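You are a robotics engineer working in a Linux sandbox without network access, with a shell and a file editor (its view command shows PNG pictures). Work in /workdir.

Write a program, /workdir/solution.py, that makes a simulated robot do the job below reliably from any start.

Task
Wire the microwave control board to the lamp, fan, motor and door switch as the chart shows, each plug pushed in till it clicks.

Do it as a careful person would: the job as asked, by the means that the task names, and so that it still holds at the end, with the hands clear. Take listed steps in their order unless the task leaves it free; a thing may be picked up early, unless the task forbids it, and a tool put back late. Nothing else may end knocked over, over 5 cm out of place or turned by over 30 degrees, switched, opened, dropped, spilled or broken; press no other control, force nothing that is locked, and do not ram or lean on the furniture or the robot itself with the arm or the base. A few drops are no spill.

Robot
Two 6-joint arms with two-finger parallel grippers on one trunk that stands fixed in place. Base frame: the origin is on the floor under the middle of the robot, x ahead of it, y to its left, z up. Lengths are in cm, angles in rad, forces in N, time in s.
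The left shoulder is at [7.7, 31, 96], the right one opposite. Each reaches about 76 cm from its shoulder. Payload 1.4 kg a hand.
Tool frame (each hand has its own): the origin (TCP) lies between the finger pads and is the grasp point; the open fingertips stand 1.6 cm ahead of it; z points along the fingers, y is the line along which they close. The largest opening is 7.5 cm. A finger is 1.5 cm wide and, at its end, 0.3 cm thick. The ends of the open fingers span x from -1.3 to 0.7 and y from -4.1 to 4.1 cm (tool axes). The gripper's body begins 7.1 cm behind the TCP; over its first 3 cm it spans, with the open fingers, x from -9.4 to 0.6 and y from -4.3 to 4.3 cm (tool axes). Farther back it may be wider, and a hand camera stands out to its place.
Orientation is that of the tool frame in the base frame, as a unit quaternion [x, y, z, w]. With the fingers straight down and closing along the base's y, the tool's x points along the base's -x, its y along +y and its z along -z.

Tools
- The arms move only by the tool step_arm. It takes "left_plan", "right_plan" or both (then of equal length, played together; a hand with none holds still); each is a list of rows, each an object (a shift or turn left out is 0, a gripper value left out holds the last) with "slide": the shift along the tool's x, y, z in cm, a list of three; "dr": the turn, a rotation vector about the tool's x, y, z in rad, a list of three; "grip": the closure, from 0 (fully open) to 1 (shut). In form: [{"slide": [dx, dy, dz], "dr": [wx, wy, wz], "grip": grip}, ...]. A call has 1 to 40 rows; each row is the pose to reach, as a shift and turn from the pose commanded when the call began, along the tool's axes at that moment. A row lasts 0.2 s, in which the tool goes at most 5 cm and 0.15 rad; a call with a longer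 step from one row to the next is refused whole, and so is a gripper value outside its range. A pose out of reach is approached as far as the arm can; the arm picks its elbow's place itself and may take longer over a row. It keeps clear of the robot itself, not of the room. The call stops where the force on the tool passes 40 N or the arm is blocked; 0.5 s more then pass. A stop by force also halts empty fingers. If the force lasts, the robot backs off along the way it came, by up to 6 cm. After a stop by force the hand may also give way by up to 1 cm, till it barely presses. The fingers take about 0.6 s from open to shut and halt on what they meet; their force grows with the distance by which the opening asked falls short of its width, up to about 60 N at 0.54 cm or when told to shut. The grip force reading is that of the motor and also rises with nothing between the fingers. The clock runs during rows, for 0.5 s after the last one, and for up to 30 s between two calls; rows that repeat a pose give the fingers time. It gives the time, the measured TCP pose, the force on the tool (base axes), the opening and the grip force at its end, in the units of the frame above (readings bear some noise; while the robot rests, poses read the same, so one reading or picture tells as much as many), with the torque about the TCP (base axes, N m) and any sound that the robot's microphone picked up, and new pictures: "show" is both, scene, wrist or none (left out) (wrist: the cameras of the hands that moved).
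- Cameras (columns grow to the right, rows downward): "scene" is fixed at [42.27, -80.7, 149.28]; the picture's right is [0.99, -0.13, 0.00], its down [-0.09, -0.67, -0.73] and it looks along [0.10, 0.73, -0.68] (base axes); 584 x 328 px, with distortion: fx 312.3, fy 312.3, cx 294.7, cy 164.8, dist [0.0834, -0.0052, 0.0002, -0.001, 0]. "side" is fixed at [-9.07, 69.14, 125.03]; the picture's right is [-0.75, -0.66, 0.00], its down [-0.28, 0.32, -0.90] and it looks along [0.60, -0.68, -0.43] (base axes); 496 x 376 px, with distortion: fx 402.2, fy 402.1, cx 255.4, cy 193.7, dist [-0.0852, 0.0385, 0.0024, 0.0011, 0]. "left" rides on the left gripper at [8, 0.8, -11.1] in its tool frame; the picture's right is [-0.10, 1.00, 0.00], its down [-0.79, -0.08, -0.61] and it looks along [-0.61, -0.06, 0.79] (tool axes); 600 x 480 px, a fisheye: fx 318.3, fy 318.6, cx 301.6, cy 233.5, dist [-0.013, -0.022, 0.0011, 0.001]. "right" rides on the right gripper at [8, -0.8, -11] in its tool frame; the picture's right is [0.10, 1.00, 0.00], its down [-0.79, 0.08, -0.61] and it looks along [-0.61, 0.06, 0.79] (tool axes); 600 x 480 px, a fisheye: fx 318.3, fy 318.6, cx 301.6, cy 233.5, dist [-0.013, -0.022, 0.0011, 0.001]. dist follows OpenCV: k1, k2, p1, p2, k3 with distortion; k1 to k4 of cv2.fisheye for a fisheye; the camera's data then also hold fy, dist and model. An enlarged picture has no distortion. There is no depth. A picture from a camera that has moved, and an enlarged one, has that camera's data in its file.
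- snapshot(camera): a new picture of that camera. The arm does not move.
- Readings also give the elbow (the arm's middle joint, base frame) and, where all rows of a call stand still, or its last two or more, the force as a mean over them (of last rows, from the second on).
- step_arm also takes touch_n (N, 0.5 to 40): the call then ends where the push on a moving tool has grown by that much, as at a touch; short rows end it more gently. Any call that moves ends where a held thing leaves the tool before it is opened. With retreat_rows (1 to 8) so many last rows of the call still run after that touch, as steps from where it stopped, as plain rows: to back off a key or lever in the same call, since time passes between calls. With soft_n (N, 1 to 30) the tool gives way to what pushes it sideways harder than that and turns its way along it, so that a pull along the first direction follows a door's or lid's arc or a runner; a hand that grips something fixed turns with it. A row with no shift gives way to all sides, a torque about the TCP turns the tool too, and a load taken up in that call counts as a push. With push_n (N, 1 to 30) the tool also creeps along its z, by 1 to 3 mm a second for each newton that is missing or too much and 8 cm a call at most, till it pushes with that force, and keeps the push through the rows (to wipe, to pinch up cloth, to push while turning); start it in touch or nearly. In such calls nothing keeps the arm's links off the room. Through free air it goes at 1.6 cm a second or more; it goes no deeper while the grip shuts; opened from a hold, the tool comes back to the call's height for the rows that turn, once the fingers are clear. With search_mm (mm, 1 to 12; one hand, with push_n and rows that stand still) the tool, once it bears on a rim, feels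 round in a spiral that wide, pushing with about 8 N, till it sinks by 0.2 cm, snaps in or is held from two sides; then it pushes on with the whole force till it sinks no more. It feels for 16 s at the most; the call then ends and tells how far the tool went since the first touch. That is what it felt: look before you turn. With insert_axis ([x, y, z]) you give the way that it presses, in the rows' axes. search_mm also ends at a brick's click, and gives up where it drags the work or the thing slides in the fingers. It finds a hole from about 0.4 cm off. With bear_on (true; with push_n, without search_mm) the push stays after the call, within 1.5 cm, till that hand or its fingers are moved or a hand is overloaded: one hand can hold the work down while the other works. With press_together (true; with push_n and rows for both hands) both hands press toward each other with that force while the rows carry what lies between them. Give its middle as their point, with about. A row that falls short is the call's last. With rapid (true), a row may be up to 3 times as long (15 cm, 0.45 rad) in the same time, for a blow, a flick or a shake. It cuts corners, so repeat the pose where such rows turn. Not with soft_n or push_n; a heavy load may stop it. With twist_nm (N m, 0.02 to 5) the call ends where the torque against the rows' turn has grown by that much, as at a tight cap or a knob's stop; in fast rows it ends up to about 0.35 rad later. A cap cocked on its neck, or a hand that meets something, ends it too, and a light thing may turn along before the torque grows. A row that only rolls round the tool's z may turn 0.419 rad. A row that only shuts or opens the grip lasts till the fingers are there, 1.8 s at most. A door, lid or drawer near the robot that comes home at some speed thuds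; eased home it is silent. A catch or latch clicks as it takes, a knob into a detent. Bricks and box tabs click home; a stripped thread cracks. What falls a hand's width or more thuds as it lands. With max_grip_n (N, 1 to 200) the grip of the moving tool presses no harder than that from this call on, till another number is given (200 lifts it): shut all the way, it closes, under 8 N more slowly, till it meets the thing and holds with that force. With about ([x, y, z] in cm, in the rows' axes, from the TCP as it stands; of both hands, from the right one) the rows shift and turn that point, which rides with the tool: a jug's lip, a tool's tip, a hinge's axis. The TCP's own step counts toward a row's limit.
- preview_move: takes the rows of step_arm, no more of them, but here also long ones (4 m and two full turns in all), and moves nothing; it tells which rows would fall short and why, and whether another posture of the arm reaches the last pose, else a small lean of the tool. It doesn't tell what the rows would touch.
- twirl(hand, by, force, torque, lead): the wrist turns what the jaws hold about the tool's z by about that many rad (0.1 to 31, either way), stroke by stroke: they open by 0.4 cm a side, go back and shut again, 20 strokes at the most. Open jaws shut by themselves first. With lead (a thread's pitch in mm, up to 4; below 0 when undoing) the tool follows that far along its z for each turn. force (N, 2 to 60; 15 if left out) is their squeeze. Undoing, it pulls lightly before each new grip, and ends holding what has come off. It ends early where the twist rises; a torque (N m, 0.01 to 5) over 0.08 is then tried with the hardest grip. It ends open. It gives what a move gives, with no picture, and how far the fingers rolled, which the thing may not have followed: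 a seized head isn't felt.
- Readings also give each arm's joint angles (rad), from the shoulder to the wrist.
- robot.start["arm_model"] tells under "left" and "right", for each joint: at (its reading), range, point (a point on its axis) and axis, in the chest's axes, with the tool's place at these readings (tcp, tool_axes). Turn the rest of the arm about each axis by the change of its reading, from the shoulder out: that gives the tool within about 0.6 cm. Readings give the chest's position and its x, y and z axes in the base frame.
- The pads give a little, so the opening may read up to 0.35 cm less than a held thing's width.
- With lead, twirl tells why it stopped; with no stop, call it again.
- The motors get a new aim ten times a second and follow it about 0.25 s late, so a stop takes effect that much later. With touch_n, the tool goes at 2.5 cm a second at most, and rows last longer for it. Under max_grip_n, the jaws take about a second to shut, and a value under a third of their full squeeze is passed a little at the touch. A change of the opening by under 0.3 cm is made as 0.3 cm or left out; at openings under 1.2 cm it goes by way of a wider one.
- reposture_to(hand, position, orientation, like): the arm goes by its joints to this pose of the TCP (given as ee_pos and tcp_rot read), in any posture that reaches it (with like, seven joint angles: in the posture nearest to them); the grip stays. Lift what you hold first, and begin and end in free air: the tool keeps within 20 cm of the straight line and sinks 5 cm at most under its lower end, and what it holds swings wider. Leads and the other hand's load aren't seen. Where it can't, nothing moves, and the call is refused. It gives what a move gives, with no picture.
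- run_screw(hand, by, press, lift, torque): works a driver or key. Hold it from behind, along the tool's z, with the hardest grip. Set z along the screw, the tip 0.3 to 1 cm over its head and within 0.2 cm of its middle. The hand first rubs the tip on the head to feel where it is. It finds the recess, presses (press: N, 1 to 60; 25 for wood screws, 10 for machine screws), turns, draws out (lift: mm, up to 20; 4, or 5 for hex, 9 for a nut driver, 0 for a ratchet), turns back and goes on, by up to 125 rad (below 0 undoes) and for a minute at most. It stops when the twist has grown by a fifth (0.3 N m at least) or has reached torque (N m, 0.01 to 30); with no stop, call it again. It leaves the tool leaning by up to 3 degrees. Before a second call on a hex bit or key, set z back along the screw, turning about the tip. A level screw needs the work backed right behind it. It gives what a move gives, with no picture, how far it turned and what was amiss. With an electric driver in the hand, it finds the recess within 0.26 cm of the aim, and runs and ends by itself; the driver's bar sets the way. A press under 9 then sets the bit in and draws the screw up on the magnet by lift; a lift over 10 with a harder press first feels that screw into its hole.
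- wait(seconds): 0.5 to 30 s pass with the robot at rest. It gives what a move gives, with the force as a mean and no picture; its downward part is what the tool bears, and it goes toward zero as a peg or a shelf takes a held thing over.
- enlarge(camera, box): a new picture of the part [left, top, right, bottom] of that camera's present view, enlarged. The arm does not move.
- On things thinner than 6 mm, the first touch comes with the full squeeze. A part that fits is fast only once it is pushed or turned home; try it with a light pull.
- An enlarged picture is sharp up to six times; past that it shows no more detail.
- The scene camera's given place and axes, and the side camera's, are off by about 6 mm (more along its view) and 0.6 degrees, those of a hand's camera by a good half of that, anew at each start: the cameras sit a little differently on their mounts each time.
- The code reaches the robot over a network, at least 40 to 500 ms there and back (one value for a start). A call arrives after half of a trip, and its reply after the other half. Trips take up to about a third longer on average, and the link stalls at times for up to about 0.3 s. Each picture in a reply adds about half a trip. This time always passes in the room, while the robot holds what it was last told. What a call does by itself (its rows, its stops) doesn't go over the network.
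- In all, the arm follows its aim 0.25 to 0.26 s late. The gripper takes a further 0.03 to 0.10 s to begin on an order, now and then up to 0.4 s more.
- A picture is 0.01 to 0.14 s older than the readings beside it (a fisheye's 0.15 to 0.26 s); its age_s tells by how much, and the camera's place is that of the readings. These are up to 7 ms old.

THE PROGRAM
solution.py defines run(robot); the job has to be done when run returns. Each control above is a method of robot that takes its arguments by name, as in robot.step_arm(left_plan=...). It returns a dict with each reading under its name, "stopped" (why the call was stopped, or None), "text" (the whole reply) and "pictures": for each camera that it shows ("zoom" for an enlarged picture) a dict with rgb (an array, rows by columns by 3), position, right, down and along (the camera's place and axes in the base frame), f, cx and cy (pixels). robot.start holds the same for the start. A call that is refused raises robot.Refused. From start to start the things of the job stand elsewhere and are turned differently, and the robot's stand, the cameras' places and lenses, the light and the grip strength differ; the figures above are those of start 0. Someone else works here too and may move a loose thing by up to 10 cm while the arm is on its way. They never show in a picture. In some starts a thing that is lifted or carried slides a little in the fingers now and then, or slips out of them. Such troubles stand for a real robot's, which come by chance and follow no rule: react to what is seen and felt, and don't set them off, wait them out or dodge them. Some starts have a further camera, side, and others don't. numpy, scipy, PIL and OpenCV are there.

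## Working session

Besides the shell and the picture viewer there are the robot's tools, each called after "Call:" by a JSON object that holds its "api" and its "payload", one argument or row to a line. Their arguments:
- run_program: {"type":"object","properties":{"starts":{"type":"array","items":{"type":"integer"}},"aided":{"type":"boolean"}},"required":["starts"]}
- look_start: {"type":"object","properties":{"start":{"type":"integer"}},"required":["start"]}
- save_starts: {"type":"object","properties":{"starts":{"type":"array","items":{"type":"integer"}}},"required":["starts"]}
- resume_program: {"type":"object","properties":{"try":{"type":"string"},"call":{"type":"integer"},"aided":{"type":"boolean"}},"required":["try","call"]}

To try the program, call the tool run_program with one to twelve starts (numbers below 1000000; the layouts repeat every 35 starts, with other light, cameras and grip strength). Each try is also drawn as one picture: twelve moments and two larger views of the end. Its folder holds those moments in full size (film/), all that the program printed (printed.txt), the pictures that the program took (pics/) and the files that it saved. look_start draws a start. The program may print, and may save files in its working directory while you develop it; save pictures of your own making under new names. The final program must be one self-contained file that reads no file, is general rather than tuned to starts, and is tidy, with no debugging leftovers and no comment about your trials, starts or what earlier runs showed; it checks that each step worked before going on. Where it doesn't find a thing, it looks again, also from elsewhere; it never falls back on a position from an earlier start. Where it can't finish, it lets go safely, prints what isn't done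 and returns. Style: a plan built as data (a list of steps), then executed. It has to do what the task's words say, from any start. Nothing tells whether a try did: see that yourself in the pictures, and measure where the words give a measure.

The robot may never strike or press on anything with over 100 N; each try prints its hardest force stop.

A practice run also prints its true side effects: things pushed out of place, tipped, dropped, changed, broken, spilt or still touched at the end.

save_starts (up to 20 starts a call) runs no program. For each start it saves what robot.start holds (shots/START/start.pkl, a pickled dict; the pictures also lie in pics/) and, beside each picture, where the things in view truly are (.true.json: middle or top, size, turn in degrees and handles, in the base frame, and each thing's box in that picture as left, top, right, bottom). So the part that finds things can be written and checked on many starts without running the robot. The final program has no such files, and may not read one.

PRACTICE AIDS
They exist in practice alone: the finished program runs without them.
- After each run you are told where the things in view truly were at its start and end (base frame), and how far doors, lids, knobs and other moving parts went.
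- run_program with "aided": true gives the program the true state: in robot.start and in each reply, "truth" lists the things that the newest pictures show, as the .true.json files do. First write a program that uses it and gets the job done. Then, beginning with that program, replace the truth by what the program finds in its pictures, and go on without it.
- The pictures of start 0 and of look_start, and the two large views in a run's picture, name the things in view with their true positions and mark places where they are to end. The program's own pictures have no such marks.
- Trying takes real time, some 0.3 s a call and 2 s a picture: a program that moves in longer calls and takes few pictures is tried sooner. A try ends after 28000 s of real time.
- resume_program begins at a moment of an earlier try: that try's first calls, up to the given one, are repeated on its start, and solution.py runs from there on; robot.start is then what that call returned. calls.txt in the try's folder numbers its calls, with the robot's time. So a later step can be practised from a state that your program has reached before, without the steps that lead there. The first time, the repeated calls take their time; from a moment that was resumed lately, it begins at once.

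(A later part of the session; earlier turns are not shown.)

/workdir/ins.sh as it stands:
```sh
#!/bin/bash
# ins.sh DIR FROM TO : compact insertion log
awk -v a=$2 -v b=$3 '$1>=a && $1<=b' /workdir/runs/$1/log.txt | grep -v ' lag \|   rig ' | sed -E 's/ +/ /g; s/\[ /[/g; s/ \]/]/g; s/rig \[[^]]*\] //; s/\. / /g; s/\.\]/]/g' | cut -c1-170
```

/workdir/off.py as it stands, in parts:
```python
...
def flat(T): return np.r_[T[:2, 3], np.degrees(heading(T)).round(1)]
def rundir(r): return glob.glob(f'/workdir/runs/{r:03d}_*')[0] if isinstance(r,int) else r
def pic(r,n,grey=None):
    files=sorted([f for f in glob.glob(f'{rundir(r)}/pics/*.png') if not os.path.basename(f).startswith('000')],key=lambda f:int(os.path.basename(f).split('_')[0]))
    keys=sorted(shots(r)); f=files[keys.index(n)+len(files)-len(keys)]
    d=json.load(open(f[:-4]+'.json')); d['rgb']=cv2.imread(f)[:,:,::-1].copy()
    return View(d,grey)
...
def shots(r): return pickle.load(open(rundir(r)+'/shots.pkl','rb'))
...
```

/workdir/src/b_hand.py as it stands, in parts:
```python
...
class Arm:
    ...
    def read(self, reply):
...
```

```bash
cd /workdir && ./ins.sh 021_start5 30 270 | grep -v 'down\|spot' | cut -c1-120
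```

```text
 32 held [0.06 0.03 0.06 1.1 0.4 -0.1] 1.4 0.95
 36 nose None [-3.51 -0.92 2.49 -0.7 -0.7 0.4] -3.51 0.76 0.78 held [0.12 0.02 -0] TRUE [58.5 8.7 1] [-3.46 -0.92 2.54]
 39 nose None [-1.44 0.06 0.09 -0.3 0.2 -0.2] -1.44 0.77 0.97 held [0.13 0.01 -0] TRUE [58.5 8.7 1] [-1.34 0.05 0.14]
 42 nose None [-0.49 -0.03 -0.09 0.2 -0.5 0.4] -0.49 0.76 1.0 held [0.13 0.01 0.2] TRUE [58.5 8.7 1] [-0.44 -0.07 -0.06]
 43 peck [0 0] 0 [-0.3 0.02 0.01]
 45 nose 0 [-0 0.03 0.19 0.2 -0.4 0.7] 0.17 0.75 0.99 held [0.11 0.03 0.1] TRUE [58.5 8.7 1] [0.06 0.02 0.24]
 51 peck [-0.01 -0.06] 3 [-0.26 -0.02 -0.03]
 53 nose 0 [-0 -0.13 0.17 0.1 0.3 -0.2] 0.14 0.76 1.0 held [0.06 0.06 0.7] TRUE [58.6 8.7 1] [0.06 -0.18 0.14]
 57 peck [0.04 -0.11] 1 [-0.27 0.08 -0.11]
 59 nose 0 [-0 -0.15 0.03 -0 -0.4 -0.3] 0.18 0.7 1.0 held [0.09 0.04 0.3] TRUE [58.6 8.7 1] [0.06 -0.18 0.04]
 67 peck [0.1 -0.11] 4 [-0.27 0.19 -0.13]
 69 nose 0 [-0 -0.09 -0.02 0.1 -0.3 -0.2] 0.14 0.75 1.0 held [0.1 0.03 0.3] TRUE [58.6 8.7 1] [-0.04 -0.07 0.04]
 70 pulse 12 8 [0.2 -0.06 -0.01 0.1 -0.5 -0.3]
 71 nose 2 [0.14 -0.07 -0 -0.1 0.3 -0.4] 0.23 0.67 1.0 held [0.04 0.06 0.9] TRUE [58.6 8.7 1] [0.16 -0.08 0.04]
 72 pulse 25 16 [0.27 -0.06 0.01 0.2 0.5 -0.5]
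 73 nose 2 [0.22 -0.06 0 0.4 1.7 -1] 0.22 0.64 0.93 held [-0.04 0.09 1.9] TRUE [58.6 8.7 1] [0.16 -0.08 0.04]
 74 pulse 28 18 heard: snap [0.82 0.01 0.06 1.1 1.1 -1.2]
 75 nose 2 [0.85 -0.01 0 0.9 -0.3 -1] 0.99 0.59 0.74 held [0.1 0.03 0.3] TRUE [58.6 8.7 1] [0.86 -0.09 0.04]
 78 ==== connect {'colour': 'green', 'socket': 5, 'side': 'right'} 112 cpu 6 12:49:11
 81 take right [60.44 -24.65 -37.2] 0.44 ready
 91 held [0.13 0.03 -0.05 -0 0.1 0.1] 1.39 1.0
 95 nose None [-2.8 -1.52 2.3 -0.7 0.1 0] -2.8 0.78 0.88 held [0.12 -0.04 0.4] TRUE [58.6 8.7 1] [-2.91 -1.52 2.44]
 98 nose None [-1.26 -0.17 -0.07 -0.1 -1.7 0.6] -1.26 0.78 0.99 held [0.25 -0.12 -1.2] TRUE [58.6 8.7 1] [-1.49 -0.25 0.
 105 nose None [-0.6 0.19 0.08 -0.3 0.9 -0] -0.6 0.8 0.99 held [0.16 -0.07 -0] TRUE [58.6 8.7 1] [-0.68 0.14 0.14]
 111 peck [0 0] 4 [-0.26 -0.11 -0.27]
 113 nose 0 [-0 -0.23 -0.33 0 0.1 0.2] 0.17 0.86 1.0 held [0.16 -0.06 -0] TRUE [58.6 8.7 1] [-0.09 -0.27 -0.26]
 119 peck [0.09 0.15] 3 [-0.19 0.1 0.15]
 121 nose 0 [-0 -0.07 0.28 0.1 -0.4 -0.3] 0.13 0.88 0.93 held [0.14 -0.05 -0] TRUE [58.6 8.7 1] [-0.08 -0.07 0.34]
 129 peck [0.12 0.05] 4 [-0.19 0.11 0.03]
 131 nose 0 [0 -0.04 0.18 -0.3 -0.3 0.1] 0.14 0.87 0.95 held [0.15 -0.06 -0.1] TRUE [58.6 8.7 1] [-0.08 -0.07 0.24]
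 135 peck [0.14 -0.01] 1 [-0.24 0.1 -0.01]
 137 nose 0 [0 -0.11 -0.03 0.4 0.2 -0.1] 0.05 0.87 1.0 held [0.16 -0.08 -0.1] TRUE [58.6 8.7 1] [-0.08 -0.17 0.04]
 138 pulse 12 5 [0.19 -0.18 -0.03 0.6 -0 -0.3]
 139 nose 2 [0.04 -0.14 -0 0.6 0.3 -0] 0.18 0.87 1.0 held [0.13 -0.05 0] TRUE [58.6 8.7 1] [0.02 -0.17 0.04]
 140 pulse 25 11 [0.24 -0.04 0.01 1.5 0.7 -0.1]
 141 nose 2 [0.17 -0.03 0 1.3 2.2 -0.5] 0.25 0.87 0.95 held [0.05 -0.02 1.7] TRUE [58.6 8.7 1] [0.12 -0.08 0.04]
 142 pulse 28 12 [0.32 0.04 0.04 2 2.7 -0.5]
 143 nose 2 [0.34 -0.03 -0 2.5 2.1 -1.4] 0.33 0.88 0.82 held [0.02 -0 1.3] TRUE [58.6 8.7 1] [0.32 -0.08 0.04]
 144 pulse 31 13 [0.33 -0.07 -0.01 2.8 2.7 -1.4]
 145 nose 2 [0.35 -0.04 0 3.4 2.2 -1.3] 0.38 0.88 0.82 held [0.07 -0.03 0.9] TRUE [58.6 8.7 1] [0.32 -0.08 0.04]
 146 pulse 34 15 [0.39 -0.04 -0.01 3.6 2.8 -1.2]
 147 nose 2 [0.37 -0.02 0 3.6 1.6 -0.8] 0.5 0.89 0.78 held [0.18 -0.09 -0.1] TRUE [58.6 8.7 1] [0.32 -0.08 0.04]
 148 pulse 37 16 [0.37 -0.03 -0.01 3.9 2.1 -0.7]
 149 nose 2 [0.39 -0.04 -0 3.5 3.4 -1] 0.37 0.88 0.88 held [0.06 -0.02 1.3] TRUE [58.6 8.7 1] [0.32 -0.08 0.14]
 150 pulse 40 17 [0.46 -0.02 0.05 3.7 4.1 -0.8]
 151 nose 2 [0.43 -0.03 0 3.5 3.8 -0.9] 0.41 0.87 0.8 held [0.07 -0.02 0.9] TRUE [58.6 8.7 1] [0.32 -0.08 0.14]
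 153 nose None [0.39 -0.01 0.06 3.2 4.1 -1.3] 0.39 0.79 0.78 held [0.08 -0.03 0.8] TRUE [58.6 8.7 1] [0.32 -0.08 0.14]
 161 peck [0.18 0.02] 4 [-0.35 0.44 0.26]
 163 nose 0 [0 0.23 0.38 0.1 -1 0.7] 0.09 0.88 0.99 held [0.12 -0.04 -0] TRUE [58.6 8.7 1] [-0.08 0.23 0.44]
 167 peck [0.09 -0.12] 1 [-0.27 0.04 -0.11]
 169 nose 0 [0 -0.04 0.13 0.4 -0.3 -0.4] 0.05 0.87 1.0 held [0.07 -0.01 0.3] TRUE [58.6 8.7 1] [0.02 -0.07 0.24]
 170 pulse 12 5 [0.16 -0.15 -0.02 0.6 -0.1 -0.6]
 171 nose 2 [0.01 -0.11 -0 0.6 -0.3 -0] 0.17 0.87 1.0 held [0.13 -0.05 -0.1] TRUE [58.6 8.7 1] [0.02 -0.17 0.04]
 172 pulse 25 11 [0.34 0 0.06 1.7 -0 -0.2]
 173 nose 2 [0.33 -0.01 0 2.2 -0.4 -0.6] 0.53 0.87 0.79 held [0.18 -0.08 -0.4] TRUE [58.6 8.7 1] [0.32 -0.08 0.04]
 174 pulse 28 12 [0.34 -0.03 -0 2.6 0.3 -0.6]
 175 nose 2 [0.36 -0 0 2.8 0 -0.6] 0.54 0.88 0.77 held [0.2 -0.09 -0.5] TRUE [58.6 8.7 1] [0.32 -0.08 0.04]
 176 pulse 31 13 [0.42 -0 0.03 3.1 0.5 -0.6]
 177 nose 2 [0.38 -0.01 0 3.2 0.5 -0.7] 0.52 0.88 0.76 held [0.18 -0.08 -0.4] TRUE [58.6 8.7 1] [0.32 -0.08 0.04]
 178 pulse 34 15 [0.38 -0.02 -0.01 3.4 0.9 -0.8]
 179 nose 2 [0.39 -0 0 3.4 0.9 -0.6] 0.52 0.88 0.75 held [0.18 -0.08 -0.4] TRUE [58.6 8.7 1] [0.32 -0.08 0.04]
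 180 pulse 37 16 [0.43 0.01 0.01 3.5 1.6 -0.5]
 181 nose 2 [0.42 -0 0 3.6 1.5 -0.6] 0.54 0.87 0.77 held [0.18 -0.08 -0.4] TRUE [58.6 8.7 1] [0.42 -0.08 0.14]
 182 pulse 40 17 [0.39 -0.02 -0.02 3.8 2.1 -0.4]
 183 nose 2 [0.43 0 0 3.6 1.6 -0.4] 0.54 0.88 0.77 held [0.21 -0.09 -0.6] TRUE [58.6 8.7 1] [0.42 -0.08 0.14]
 185 nose None [0.55 0.01 -0.01 3.6 2.6 -0.6] 0.55 0.81 0.77 held [0.2 -0.09 -0.6] TRUE [58.6 8.7 1] [0.42 -0.08 0.14]
 186 nose 2 [0.48 0.01 0 3.5 2.5 -0.5] 0.59 0.88 0.77 held [0.2 -0.09 -0.6] TRUE [58.6 8.7 1] [0.42 -0.08 0.14]
 189 ==== connect {'colour': 'red', 'socket': 6, 'side': 'right'} 262 cpu 12 12:54:40
 193 take right [70.87 -39.17 -24.7] 0.68 ready
 212 held [0.04 0.03 0.18 -1.1 -0.8 -0.3] 1.4 1.0
 216 nose None [-3.15 -1.39 2.48 -0.7 0.4 1.2] -3.15 0.7 1.0 held [0.03 0.18 -0.6] TRUE [58.6 8.7 1] [-3.13 -1.42 2.54]
 221 nose None [-1.06 -0.07 -0.06 -0 -0.2 0.4] -1.06 0.73 0.75 held [0.02 0.18 -0.6] TRUE [58.6 8.7 1] [-1.21 -0.05 0.04
 226 nose None [-0.64 0.16 -0.08 0.2 -0 0.6] -0.64 0.73 0.73 held [0.07 0.16 -0.7] TRUE [58.6 8.7 1] [-0.81 0.14 0.04]
 230 peck [0 0] 3 [-0.18 -0.03 -0.01]
 232 nose 0 [-0 -0.2 0.26 0 -0.4 -0.3] 0.22 0.68 1.0 held [0.08 0.16 -0.8] TRUE [58.6 8.7 1] [-0.01 -0.27 0.24]
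 238 peck [0.08 -0.09] 3 [-0.19 0.06 -0.11]
 240 nose 0 [-0 -0.17 0.05 -0 -0.4 -0.5] 0.23 0.62 1.0 held [0.1 0.15 -0.8] TRUE [58.6 8.7 1] [-0.01 -0.17 0.04]
 246 peck [0.15 -0.09] 3 [-0.2 0.18 -0.07]
 248 nose 0 [0 0.16 0.13 0.4 -0.2 0] 0.24 0.65 1.0 held [0.1 0.15 -0.8] TRUE [58.6 8.7 1] [-0.01 0.13 0.14]
 252 peck [0.08 -0.13] 1 [-0.27 0.12 -0.14]
 254 nose 0 [0 -0.27 0.02 -0.4 -1.1 -0.8] 0.26 0.65 1.0 held [0.12 0.15 -1] TRUE [58.6 8.7 1] [-0.01 -0.27 0.04]
 259 peck [0.19 -0.12] 2 [-0.22 0.18 -0.11]
 261 nose 0 [-0 -0 0.04 -0.2 -0.4 -0.1] 0.19 0.57 1.0 held [0.09 0.15 -0.8] TRUE [58.6 8.7 1] [-0.01 0.03 0.04]
 262 pulse 12 6 [0.18 -0.16 0.05 -0.2 -0.6 -0.4]
 263 nose 2 [0.21 -0.13 -0 -0.1 -0.4 -0.2] 0.3 0.58 1.0 held [0.09 0.15 -0.9] TRUE [58.6 8.7 1] [0.09 -0.18 0.04]
 264 pulse 25 13 [0.37 -0.1 0.01 0.3 -0.3 -0.1]
 265 nose 2 [0.37 -0.05 -0 0.4 0.2 0.4] 0.43 0.59 1.0 held [0.08 0.15 -0.6] TRUE [58.6 8.7 1] [0.19 -0.08 0.04]
 266 pulse 28 15 heard: snap [0.98 0.01 0.04 1.6 -0.1 0.1]
 267 nose 2 [1 -0.02 -0 1.5 0.1 -0.2] 1.01 0.6 1.0 held [0.06 0.16 -0.5] TRUE [58.6 8.7 1] [0.79 -0.09 0.04]
 270 ==== connect {'colour': 'red', 'socket': 2, 'side': 'right'} 371 cpu 16 12:58:29
```

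```bash
cd /workdir && for r in 014 015 016 017; do echo "# $r"; grep -h 'tau\|block' runs/${r}_start0/log.txt runs/${r}_start0/printed.txt 2>/dev/null | cut -c1-260 | tail -9; done
```

```text
# 014
    tau [-126. -325. -345. -176.   56.    3.] lead [ -19.  -33.  -35. -123.   42.   -2.] off [-5.79 -0.65 -1.43  0.04 -0.19 -0.05]
    tau [-189. -394. -441. -235.   77.    4.] lead [ -28.  -41.  -51. -176.   62.   -4.] off [-8.19 -0.72 -2.07  0.05 -0.26 -0.08]
    tau [-251. -548. -626. -337.   98.    6.] lead [ -35.  -46.  -66. -213.   77.   -4.] off [-10.    -0.72  -2.65   0.05  -0.32  -0.1 ]
18 [ 0.   -0.01  0.01 -0.    0.12 -0.14] [-2.1  0.5 -0.1] ['stops so far: 2', 'stopped in row 2 (left hand): the arm was blocked; the commanded pose is now the measured one']
    tau [-47. -33. -66. -42.  13.   3.] lead [0. 0. 0. 0. 0. 0.] off [ 0.  0.  0. -0. -0. -0.]
    tau [-149. -293. -277. -134.   63.    3.] lead [ -18.  -31.  -40. -118.   46.    0.] off [-5.79 -0.66 -1.43  0.03 -0.19 -0.05]
    tau [-228. -439. -516. -284.   91.    7.] lead [ -28.  -40.  -54. -173.   65.   -2.] off [-8.18 -0.73 -2.06  0.05 -0.26 -0.08]
30 [ 1.69  0.53  0.09 -0.94 -2.    0.55] [ 1.9 -1.2 -4.4] ['stops so far: 3', 'stopped in row 4 (left hand): the arm was blocked; the commanded pose is now the measured one']
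    tau [   6. -181.  -55.   19.    5.   -1.] lead [0. 0. 0. 0. 0. 0.] off [-0. -0.  0.  0. -0.  0.]
# 015
stopped in row 4 (left hand): the arm was blocked; the commanded pose is now the measured one
# 016
# 017
```

```bash
cd /workdir && python3 - <<'E'
exec(open('off.py').read())
ims=[]
for r,n in (('021_start28',93),('021_start28',292),('021_start28',311),('021_start14',119),('021_start14',79),('021_start5',272)):
    d='/workdir/runs/'+r; n=max(k for k in shots(d) if k<=n); v=pic(d,n); im=v.rgb[:,:,::-1]
    im=np.pad(im,((0,600-im.shape[0]),(0,600-im.shape[1]),(0,0))).copy(); cv2.putText(im,f'{r} {n}',(5,590),0,0.6,(0,255,255)); ims.append(im)
cv2.imwrite('m.png',np.vstack([np.hstack(ims[:3]),np.hstack(ims[3:])]))
E
```

```text
(no output)
```

View /workdir/m.png

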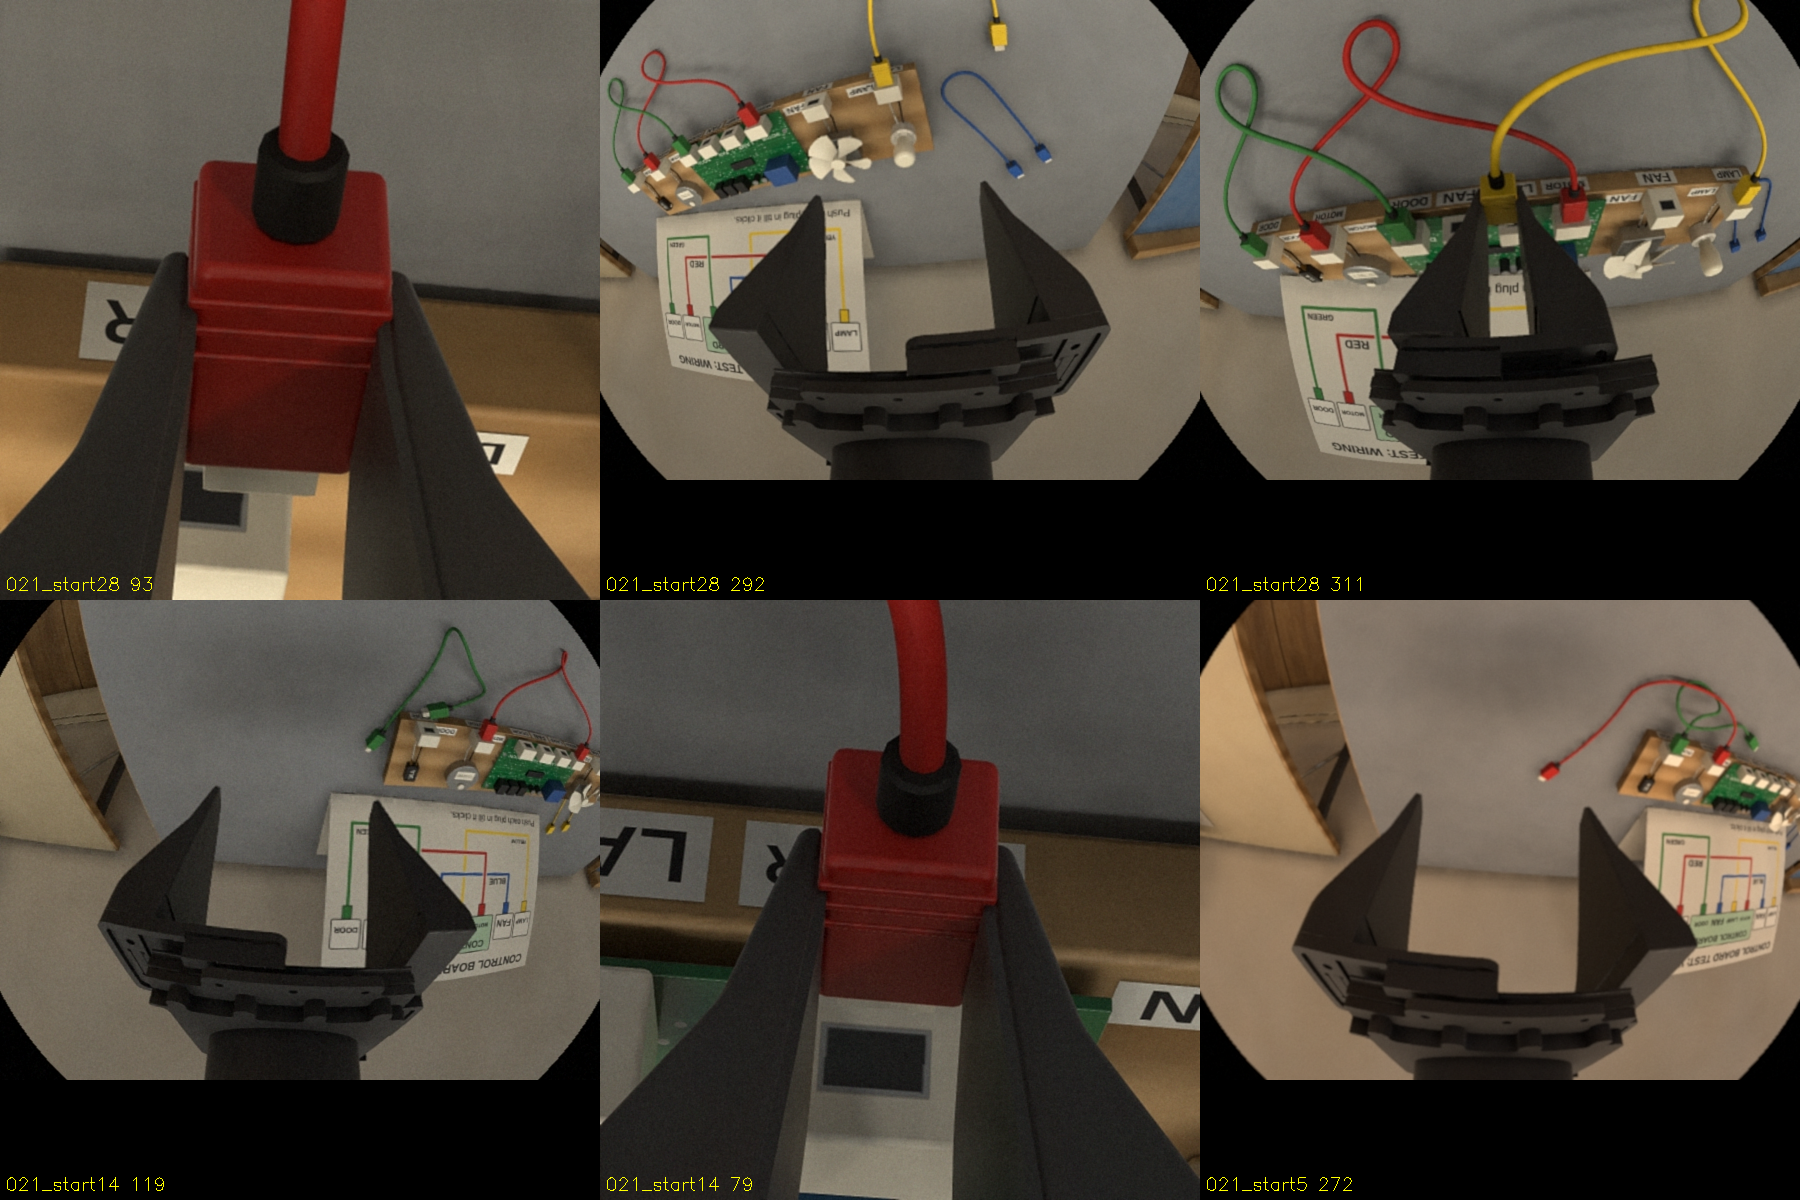

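```bash
cd /workdir && ls && wc -l src/* && cat build.sh && cat src/a_vision.py
```

```text
armx.py
ba0.py
ba1.py
ba2.py
build.sh
cal1.py
dbg.py
dev.py
dev2.py
e1.py
e2.py
e3.py
e4.py
e5.py
e6.py
e7.py
e8.py
e9.py
ecommon.py
exp.py
fits.pkl
ins.sh
kin.py
lay.py
lg.sh
m.png
m2.png
mont.py
off.py
old
pics
runs
shots
solution.py
src
start0
t1.py
t2.py
t3.py
t4.py
t5.py
t6.py
t7.py
t8.py
t9.py
tip_006_start13_left.png
tip_006_start13_right.png
tip_006_start1_left.png
tip_006_start1_right.png
vis.py
x1.py
  415 src/a_vision.py
  225 src/b_hand.py
  434 src/c_job.py
   31 src/d_plan.py
 1105 total
#!/bin/bash
# build.sh            -> a b c d + dbg.py
# build.sh final      -> without debug lines
# build.sh FILE       -> a b c d + dbg.py + FILE (defines experiment(robot))
cd /workdir
if [ "$1" = final ]; then cat src/[a-d]_*.py | grep -v '#D$' > solution.py
else cat src/[a-d]_*.py dbg.py $1 > solution.py; fi
python3 -c "import ast;ast.parse(open('/workdir/solution.py').read())" && wc -l solution.py
"""Wire the microwave control board: plug four two-ended harnesses into the test rig as the chart shows.

Lengths are in cm and angles in rad. A pose is a 4 x 4 matrix. The frames of the rig and of a plug have
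x along the way a plug goes in, y to the left and z up.
"""
import re

import cv2
import numpy as np
from numpy.linalg import inv, norm
from scipy.spatial import ConvexHull
from scipy.spatial.transform import Rotation

# ---------------------------------------------------------------- geometry


def rot(vector):
    return Rotation.from_rotvec(vector).as_matrix()


def rotvec(R):
    return Rotation.from_matrix(R).as_rotvec()


def pose(R=np.eye(3), p=(0, 0, 0)):
    T = np.eye(4)
    T[:3, :3], T[:3, 3] = R, p
    return T


def shift(x=0.0, y=0.0, z=0.0):
    return pose(p=(x, y, z))


def turn(x=0.0, y=0.0, z=0.0):
    return pose(rot([x, y, z]))


def twist(v):
    return pose(rot(v[3:]), v[:3])


def untwist(T):
    return np.r_[T[:3, 3], rotvec(T[:3, :3])]


def apply(T, points):
    return np.asarray(points) @ T[:3, :3].T + T[:3, 3]


def unit(v):
    return v / np.maximum(norm(v, axis=-1, keepdims=True), 1e-12)


def heading(T):
    return np.arctan2(T[1, 0], T[0, 0])


def level(x, y, z, yaw=0.0):
    return pose(rot([0, 0, yaw]), (x, y, z))


def upright(T):
    return level(*T[:3, 3], heading(T))


def apart(A, B):
    return norm(A[:3, 3] - B[:3, 3])


def blend(A, B, t):
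    """The pose at the share t of the straight way from A to B."""
    return pose(rot(rotvec(B[:3, :3] @ A[:3, :3].T) * t) @ A[:3, :3], A[:3, 3] + (B[:3, 3] - A[:3, 3]) * t)


# ---------------------------------------------------------------- pictures

# Paints as (lightness, hue in degrees, chroma) against the grey table, in log-opponent colour.
PAINTS = dict(table=(0, 0, 0), white=(0.25, 0, 0), label=(0.08, 0, 0), black=(-0.65, 0, 0), wood=(0, 68, 0.42),
              pcb=(-0.2, 172, 0.5), relay=(-0.1, -118, 0.5), yellow=(0, 84, 1.0), blue=(-0.18, -118, 0.64),
              red=(-0.3, 34, 0.88), green=(-0.24, 153, 0.44))
OPPONENT = np.array([[0.2, 0.2, 0.2], [0.71, -0.71, 0], [0.41, 0.41, -0.82]], np.float32)


def paint_tone(name):
    light, hue, chroma = PAINTS[name]
    return np.array([light, chroma * np.cos(np.radians(hue)), chroma * np.sin(np.radians(hue))])


class View:
    """A picture with its lens. Its tone is given against the grey of the table."""

    def __init__(self, picture, grey=None):
        self.rgb = picture["rgb"]
        axes = np.array([picture["right"], picture["down"], picture["along"]]).T
        self.given = pose(Rotation.from_matrix(axes).as_matrix(), picture["position"])
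        self.f = np.array([picture["f"], picture.get("fy", picture["f"])])
        self.c = np.array([picture["cx"], picture["cy"]])
        self.lens = [*picture["dist"][::-1], 1] if picture.get("model") == "fisheye" else None
        self.scale = max(1.0, self.f[0] / 640)
        tone = np.log(cv2.GaussianBlur(self.rgb.astype(np.float32), (0, 0), 0.7) + 12) @ OPPONENT.T
        if grey is None:
            grey = np.median(tone[(tone[..., 0] > 2.5) & (norm(tone[..., 1:], axis=2) < 0.25)], axis=0)
        self.grey, self.tone = grey, tone - grey
        self.size = np.array(tone.shape[1::-1])

    def project(self, X):
        if self.lens is None:
            return X[..., :2] / np.maximum(X[..., 2:], 1e-3) * self.f + self.c
        r = np.maximum(np.hypot(X[..., 0], X[..., 1]), 1e-9)
        a = np.minimum(np.arctan2(r, X[..., 2]), 1.4)
        return X[..., :2] * (a * np.polyval(self.lens, a * a) / r)[..., None] * self.f + self.c

    def ray(self, uv):
        m = (np.asarray(uv, float) - self.c) / self.f
        if self.lens is not None:
            r = a = np.maximum(norm(m, axis=-1, keepdims=True), 1e-9)
            for _ in range(5):
                a = np.minimum(r / np.polyval(self.lens, a * a), 1.4)
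            m = m * np.tan(a) / r
        return unit(np.concatenate([m, np.ones_like(m[..., :1])], axis=-1))

    def shows(self, uv, margin=3):
        inside = ((uv > margin) & (uv < self.size - 1 - margin)).all(axis=-1)
        return inside if self.lens is None else inside & (norm(uv - self.c, axis=-1) < 0.99 * self.f[0] - margin)

    def mask(self, paint):
        _, hue, chroma = PAINTS[paint]
        a, b = self.tone[..., 1], self.tone[..., 2]
        off = (np.degrees(np.arctan2(b, a)) - hue + 180) % 360 - 180
        return ((np.abs(off) < (10 if paint == "yellow" else 16)) & (np.hypot(a, b) > 0.5 * chroma)).astype(np.uint8)


def sample(image, uv):
    uv = uv.astype(np.float32)
    return cv2.remap(image, uv[..., 0], uv[..., 1], cv2.INTER_LINEAR, borderMode=cv2.BORDER_REPLICATE)


def block(xs, ys, zs, radius=0.0):
    """The corners of a box, with its edges rounded by the radius."""
    arc = np.radians([0, 30, 60, 90]) if radius else [0.0]
    ball = radius * np.array([(np.cos(a) * np.cos(b), np.sin(a) * np.cos(b), np.sin(b)) for a in arc for b in arc])
    middle, half = np.mean([xs, ys, zs], axis=1), np.ptp([xs, ys, zs], axis=1) / 2 - radius
    return np.concatenate([middle + (half + ball) * (x, y, z) for x in (-1, 1) for y in (-1, 1) for z in (-1, 1)])


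def rod(*rings):
    """The corners of a twelve-sided rod along x, from rings (x, radius)."""
    return np.array([(x, r * np.cos(a), r * np.sin(a)) for x, r in rings for a in np.arange(12) * np.pi / 6])


def both(half):
    return -half, half


class Model:
    """A thing made of convex parts (paint, corners). A part with no paint only hides."""

    def __init__(self, parts, spacing):
        self.tones = np.array([paint_tone(p) if p else [np.nan] * 3 for p, _ in parts] + [paint_tone("table")])
        planes, edges = [], []
        for paint, corners in parts:
            hull = ConvexHull(corners)
            planes.append(np.unique(hull.equations.round(6), axis=0))
            for i, neighbours in enumerate(hull.neighbors if paint else ()):
                for j in neighbours[neighbours > i]:
                    a, b = corners[np.intersect1d(hull.simplices[i], hull.simplices[j])]
                    if norm(a - b) > 0.14 and norm(hull.equations[i] - hull.equations[j]) > 1e-3:
                        count = int(np.clip(norm(a - b) / spacing, 2 + (norm(a - b) > 0.5), 17 / spacing))
                        for t in (np.arange(count) + 0.8) / (count + 0.6):
                            edges.append([*(a + t * (b - a)), *unit(b - a), *hull.equations[i], *hull.equations[j]])
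        self.planes, self.first = np.concatenate(planes), np.cumsum([0] + [len(p) for p in planes[:-1]])
        self.points, self.along, self.face_a, self.face_b = np.split(np.array(edges), [3, 6, 10], axis=1)

    def cast(self, eye, rays):
        """The part that each ray meets first (-1 for none), and how far off."""
        rate = rays @ self.planes[:, :3].T + 1e-12
        t = -(self.planes @ [*eye, 1]) / rate
        near = np.maximum.reduceat(np.where(rate < 0, t, -1e6), self.first, axis=1)
        far = np.minimum.reduceat(np.where(rate > 0, t, 1e6), self.first, axis=1)
        t = np.where((near <= far) & (near > 0), near, 1e6)
        return np.where(t.min(axis=1) < 1e6, t.argmin(axis=1), -1), t.min(axis=1)

    def distance(self, points):
        """How far points lie outside the thing, at least."""
        return np.maximum.reduceat(points @ self.planes[:, :3].T + self.planes[:, 3], self.first, axis=1).min(axis=1)

    def covers(self, T, X):
        """Which points in the camera's frame lie behind the thing, with the thing at T."""
        back = inv(T)
        return self.cast(back[:3, 3], unit(X @ back[:3, :3].T))[1] < norm(X, axis=1)

    def outline(self, T, hidden=None, view=None):
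        """The edge points seen with the model at T in the camera: places, directions across, steps in tone."""
        eye = inv(T)[:, 3]
        rim = (self.face_a @ eye > 0) != (self.face_b @ eye > 0)
        if view is not None:
            rim &= view.shows(view.project(apply(T, self.points)))
        points, rays = self.points[rim], self.points[rim] - eye[:3]
        across = unit(np.cross(self.along[rim], rays))
        (a, ta), (b, tb) = (self.cast(eye[:3], unit(rays + s * across)) for s in (0.001, -0.001))
        step = np.nan_to_num(self.tones[a] - self.tones[b])
        seen = (np.minimum(ta, tb) > norm(rays, axis=1) - 0.03) & (norm(step, axis=1) > 0.12)
        if hidden is not None:
            seen &= ~hidden(apply(T, points))
        return points[seen], across[seen], step[seen]


def find_edges(view, T, points, across, step, reach):
    """Look across each outline point for its step in tone. Gives the pixels, the normals and which were found."""
    uv = view.project(apply(T, points))
    t = unit(view.project(apply(T, points + 0.01 * np.cross(across, unit(points - inv(T)[:3, 3])))) - uv)
    n = np.c_[-t[:, 1], t[:, 0]]
    n *= np.sign(((view.project(apply(T, points + 0.01 * across)) - uv) * n).sum(axis=1))[:, None]
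    gap = int(round(6 * np.sqrt(view.scale)))
    way = np.arange(-int(2 * reach) - gap, int(2 * reach) + gap + 1) / 2
    line = uv[:, None] + n[:, None] * way[:, None]
    profile = sum(sample(view.tone, line + (k * view.scale * t)[:, None]) for k in (-1, 0, 1)) / 3
    profile = (profile * (step / (step ** 2).sum(axis=1)[:, None])[:, None]).sum(axis=2)
    rise, way = profile[:, gap:] - profile[:, :-gap], (way[gap:] + way[:-gap]) / 2
    mid = rise[:, 1:-1]
    merit = np.minimum(mid, 0.6) * (1 - 0.5 * (way[1:-1] / (reach + gap / 4)) ** 2)
    merit = np.where((mid >= rise[:, 2:]) & (mid > rise[:, :-2]), merit, 0)
    j, rows = merit.argmax(axis=1) + 1, np.arange(len(uv))
    a, b, c = rise[rows, j - 1], rise[rows, j], rise[rows, j + 1]
    offset = way[j] + np.clip(0.25 * (a - c) / np.minimum(a - 2 * b + c, -1e-6), -0.5, 0.5)
    return uv + n * offset[:, None], n, merit.max(axis=1) > 0.15


def fit(pairs, T, spread, hidden=None, prior=None, reaches=(7, 4, 3, 2)):
    """Refine a thing's pose T in the camera by its edges, from pairs of model and view. It is held near the prior
    by the spread of each of its six freedoms. Gives the pose and the share of the outline that is borne out."""
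    prior, stiffness = T if prior is None else prior, 1 / np.square(spread)
    for reach in reaches:
        matches, total = [], 0
        for model, view in pairs:
            points, across, step = model.outline(T, hidden, view)
            if len(points):
                uv, n, found = find_edges(view, T, points, across, step, reach * view.scale)
                matches.append((view, points[found], uv[found], n[found]))
                total += len(points)
        if total < 20:
            return T, 0.0

        def misses(T):
            return np.concatenate([((v.project(apply(T, P)) - uv) * n).sum(axis=1) / v.scale for v, P, uv, n in matches])

        for width in (0.5, 0.5, 0.3, 0.3):
            r = misses(T)
            J = np.array([misses(T @ twist(d)) - r for d in np.eye(6) * 1e-4]).T / 1e-4
            w = 4 / (1 + (r / (width * reach)) ** 2) ** 2
            T = T @ twist(-np.linalg.solve(J.T @ (J * w[:, None]) + np.diag(stiffness),
                                           J.T @ (w * r) + stiffness * untwist(inv(prior) @ T)))
    return T, (np.abs(misses(T)) < 1).sum() / total


def best_pose(model, view, poses, sway, hidden=None, blur=2.5):
    """Of the poses, each with the camera swayed by up to that angle, the one whose outline lies best on edges."""
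    image = cv2.GaussianBlur(view.tone, (0, 0), blur)
    slopes = [cv2.Sobel(image, cv2.CV_32F, dx, 1 - dx, scale=blur / 3.2) for dx in (1, 0)]
    count = int(sway * view.f[0] / (1.3 * blur))
    angles = np.arange(-count, count + 1) * 1.3 * blur / view.f[0]
    sways = Rotation.from_rotvec([(x, y, 0) for x in angles for y in angles]).as_matrix()
    ranked = []
    for T in poses:
        outline = model.outline(T, hidden)
        keep = np.flatnonzero(view.shows(view.project(apply(T, outline[0])), -10))
        if len(keep) < 20:
            ranked.append((0.0, T))
            continue
        points, across, step = (a[keep[::1 + len(keep) // 300]] for a in outline)
        X = apply(T, points)
        n = unit(view.project(apply(T, points + 0.01 * across)) - view.project(X))
        uv = view.project(np.einsum("kij,nj->kni", sways, X))
        step = step / (step ** 2).sum(axis=1)[:, None]
        rise = sum((sample(slopes[k], uv) * step).sum(axis=2) * n[:, k] for k in (0, 1))
        merit = (np.clip(rise, -0.3, 0.6) * view.shows(uv)).mean(axis=1)
        ranked.append((merit.max(), pose(sways[merit.argmax()]) @ T))
    return [T for _, T in sorted(ranked, key=lambda item: -item[0])]


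# ---------------------------------------------------------------- the things

TABLE = 74.0                                       # height of the bench
FACE, HOLE = -5.72, 3.56                           # the sockets' fronts and the height of their holes, in the rig
SOCKETS = (20.5, 13.0, 5.7, 1.9, -1.9, -5.7, -13.0, -20.5)   # from left to right, as on the chart
SHOULDER, TIP = 0.8, 1.6                           # where a plug's body and its nose end, from its middle
COLOURS = ("yellow", "blue", "green", "red")


def rig_model(spacing):
    boxes = [("wood", both(5.74), both(23.5), (0.2, 2.0)), ("pcb", (-5.6, 4.0), both(8.47), (2.46, 2.62)),
             ("relay", (0.75, 3.47), (3.48, 6.78), (2.62, 5.0)),
             (None, (-1.5, 5.7), (9.5, 16.5), (2, 7.2)), (None, (0, 4), (18.8, 22.4), (2, 7.2)),
             (None, (-0.5, 5), (-15.6, -10.4), (2, 4)), (None, (0, 4), (-22, -19), (2, 3.6)),
             (None, (0.5, 4.2), (-6.8, 2.5), (2.6, 4.3))]
    for y in SOCKETS:
        boxes += [("white", (FACE, FACE + 1.7), (y - 1.19, y + 1.19), (2.62 if abs(y) < 8 else 2.0, 4.58)),
                  ("black", (FACE - 0.001, FACE), (y - 0.565, y + 0.565), (HOLE - 0.36, HOLE + 0.36)),
                  ("label", (-5.741, -5.74), (y - 1.695, y + 1.695), (0.53, 1.7))]
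    return Model([(paint, block(*ranges)) for paint, *ranges in boxes], spacing)


def plug_model(colour):
    return Model([(colour, block((-1.6, SHOULDER), both(0.745), both(0.655), 0.11)),
                  ("white", block((SHOULDER - 0.01, TIP - 0.03), both(0.505), both(0.302))),
                  ("black", rod((-1.59, 0.339), (-2.3, 0.339), (-2.35, 0.29))),
                  (None, rod((-2.34, 0.23), (-3.8, 0.3))),
                  *((colour, block((x - 0.046, x + 0.046), both(0.78), both(0.66))) for x in (-1.25, -0.95, -0.65))], 0.07)


RIG, RIG_CLOSE = rig_model(0.35), rig_model(0.1)
PLUGS = {colour: plug_model(colour) for colour in COLOURS}
PLUG_HULL = Model([("black", block((-1.7, SHOULDER + 0.05), both(0.83), both(0.72))),
                   ("black", block((-4, TIP), both(0.55), both(0.35)))], 1.0)


def on_plane(camera, rays, z):
    """Where rays of a camera meet the level plane at height z."""
    d = rays @ camera[:3, :3].T
    return camera[:3, 3] + d * ((z - camera[2, 3]) / np.minimum(d[..., 2:], -1e-3))


def thick_spots(view, camera, colour, z):
    """The places at height z where a patch of that colour is as thick as a plug, the thickest first."""
    mask = cv2.morphologyEx(view.mask(colour), cv2.MORPH_CLOSE, np.ones((3, 3), np.uint8))
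    depth = cv2.GaussianBlur(cv2.distanceTransform(np.pad(mask, 1), cv2.DIST_L2, 5)[1:-1, 1:-1], (0, 0), view.scale)
    v, u = np.nonzero((depth >= cv2.dilate(depth, np.ones((5, 5), np.uint8))) & (depth > 1.5))
    rays = view.ray(np.c_[u, v])
    places = on_plane(camera, rays, z)
    radii = depth[v, u] * norm(places - camera[:3, 3], axis=1) / view.f[0]
    if view.lens is None:
        radii *= rays[:, 2] ** 1.5
    spots = []
    for i in np.argsort(-radii):
        if 0.42 < radii[i] < 1.35 and all(norm(places[i] - p) > 1.5 for p in spots):
            spots.append(places[i])
    return spots


def thin_stretches(places):
    """From the places of a lead's pixels, level poses along its straight stretches, about a centimetre apart."""
    places = places[np.unique(np.round(places * 12), axis=0, return_index=True)[1]]
    stretches = []
    for seed in places[np.unique(np.round(places), axis=0, return_index=True)[1]]:
        near = places[norm(places - seed, axis=1) < 1.5]
        if len(near) > 12:
            sizes, axes = np.linalg.eigh(np.cov(near.T))
            if sizes[2] > 0.65 ** 2 and sizes[1] < 0.27 ** 2:
                stretches.append(level(*near.mean(axis=0), np.arctan(axes[1, 2] / (axes[0, 2] + 1e-9))))
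    return stretches


def plug_marks(view, T, colour):
    """How well a plug at T in the camera has its colour on the body, a pale nose and a dark boot (0 to 1)."""
    model, eye = PLUGS[colour], inv(T)[:3, 3]
    grid = np.stack(np.meshgrid(np.arange(-2.15, 1.6, 0.1), (-0.2, 0, 0.2), (-0.15, 0.15)), axis=-1).reshape(-1, 3)
    box, _ = model.cast(eye, unit(grid - eye))
    uv = view.project(apply(T, grid))[None]
    tone, painted = sample(view.tone, uv)[0], sample(view.mask(colour), uv)[0] > 0
    body = (box == 0) | (box > 3)
    light = np.median(tone[body, 0]) - PAINTS[colour][0]
    pale = (norm(tone[:, 1:], axis=1) < 0.6 * PAINTS[colour][2]) & (tone[:, 0] > light - 0.1)
    parts = [painted[body], pale[box == 1], (tone[:, 0] < light - 0.3)[box == 2]]
    return np.mean([part.mean() for part in parts if len(part) > 3])


def find_plug(view, camera, colour, spot, hidden=None, yaws=np.arange(0, 6.28, 0.2618)):
    """Fit a plug that lies near a spot, flat or on its side. Gives its pose in the camera and the fit's merit."""
    model, best = PLUGS[colour], (None, 0.0)
    blur = 0.09 * view.f[0] / norm(spot - camera[:3, 3])
    for roll in (0, np.pi / 2):
        poses = [inv(camera) @ level(*spot, yaw) @ shift(0.4) @ turn(x=roll) for yaw in yaws]
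        for T in best_pose(model, view, poses, 0.6 / norm(spot - camera[:3, 3]), hidden, max(blur, 1.2))[:3]:
            T, merit = fit([(model, view)], T, (1, 1, 1, 0.07, 0.07, 0.2), hidden, reaches=(6, 4, 3, 2, 2))
            merit *= min(1.0, 0.15 + plug_marks(view, T, colour))
            if merit > best[1]:
                best = (T, merit)
    return best


def find_rig(view, camera, hidden):
    """Search a wide picture for the rig by its green board. Gives its pose in the camera and the fit's merit."""
    mask = cv2.morphologyEx(view.mask("pcb"), cv2.MORPH_CLOSE, np.ones((5, 5), np.uint8))
    count, labels, stats, _ = cv2.connectedComponentsWithStats(cv2.morphologyEx(mask, cv2.MORPH_OPEN, np.ones((5, 5), np.uint8)))
    best = (None, 0.0)
    for label in 1 + np.argsort(-stats[1:, cv2.CC_STAT_AREA])[:2]:
        v, u = np.nonzero(labels == label)
        x, y, _ = np.median(on_plane(camera, view.ray(np.c_[u, v]), TABLE + 2.6), axis=0)
        poses = [inv(camera) @ level(x, y, TABLE + dz, yaw) @ shift(1) for yaw in np.arange(-0.6, 0.61, 0.04) for dz in (-1, 1)]
        for T in best_pose(RIG, view, poses, 0.12, hidden, 3.0)[:3]:
            found = fit([(RIG, view)], T, (3, 3, 3, 0.2, 0.2, 0.2), hidden, reaches=(9, 7, 5, 4, 3, 2))
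            best = max(best, found, key=lambda item: item[1])
        if best[1] > 0.55:
            break
    return best


def behind_gripper(mount, width):
    """A test for the points in a hand camera's frame that its own gripper hides."""
    eye = mount[:3, 3]

    def hidden(X):
        d = apply(mount, X) - eye
        d = np.where(np.abs(d) < 1e-6, 1e-6, d)
        t = (0.65 - eye[0]) / d[:, 0]
        out, z = np.abs(eye[1] + t * d[:, 1]) - width / 2, eye[2] + t * d[:, 2]
        hit = (t > 0) & (t < 1.1) & ((z < -3.3) & (out < 3.6) | (z < 1.8) & (out > -0.1) & (out < 1.1 - 0.4 * z))
        for side in (-1, 1):
            t = (side * (width / 2 - 0.1) - eye[1]) / d[:, 1]
            x, z = eye[0] + t * d[:, 0], eye[2] + t * d[:, 2]
            hit |= (t > 0) & (t < 1) & (z < 1.8) & (x < 0.8) & (x > z - 2.1)
        return hit

    return hidden
```

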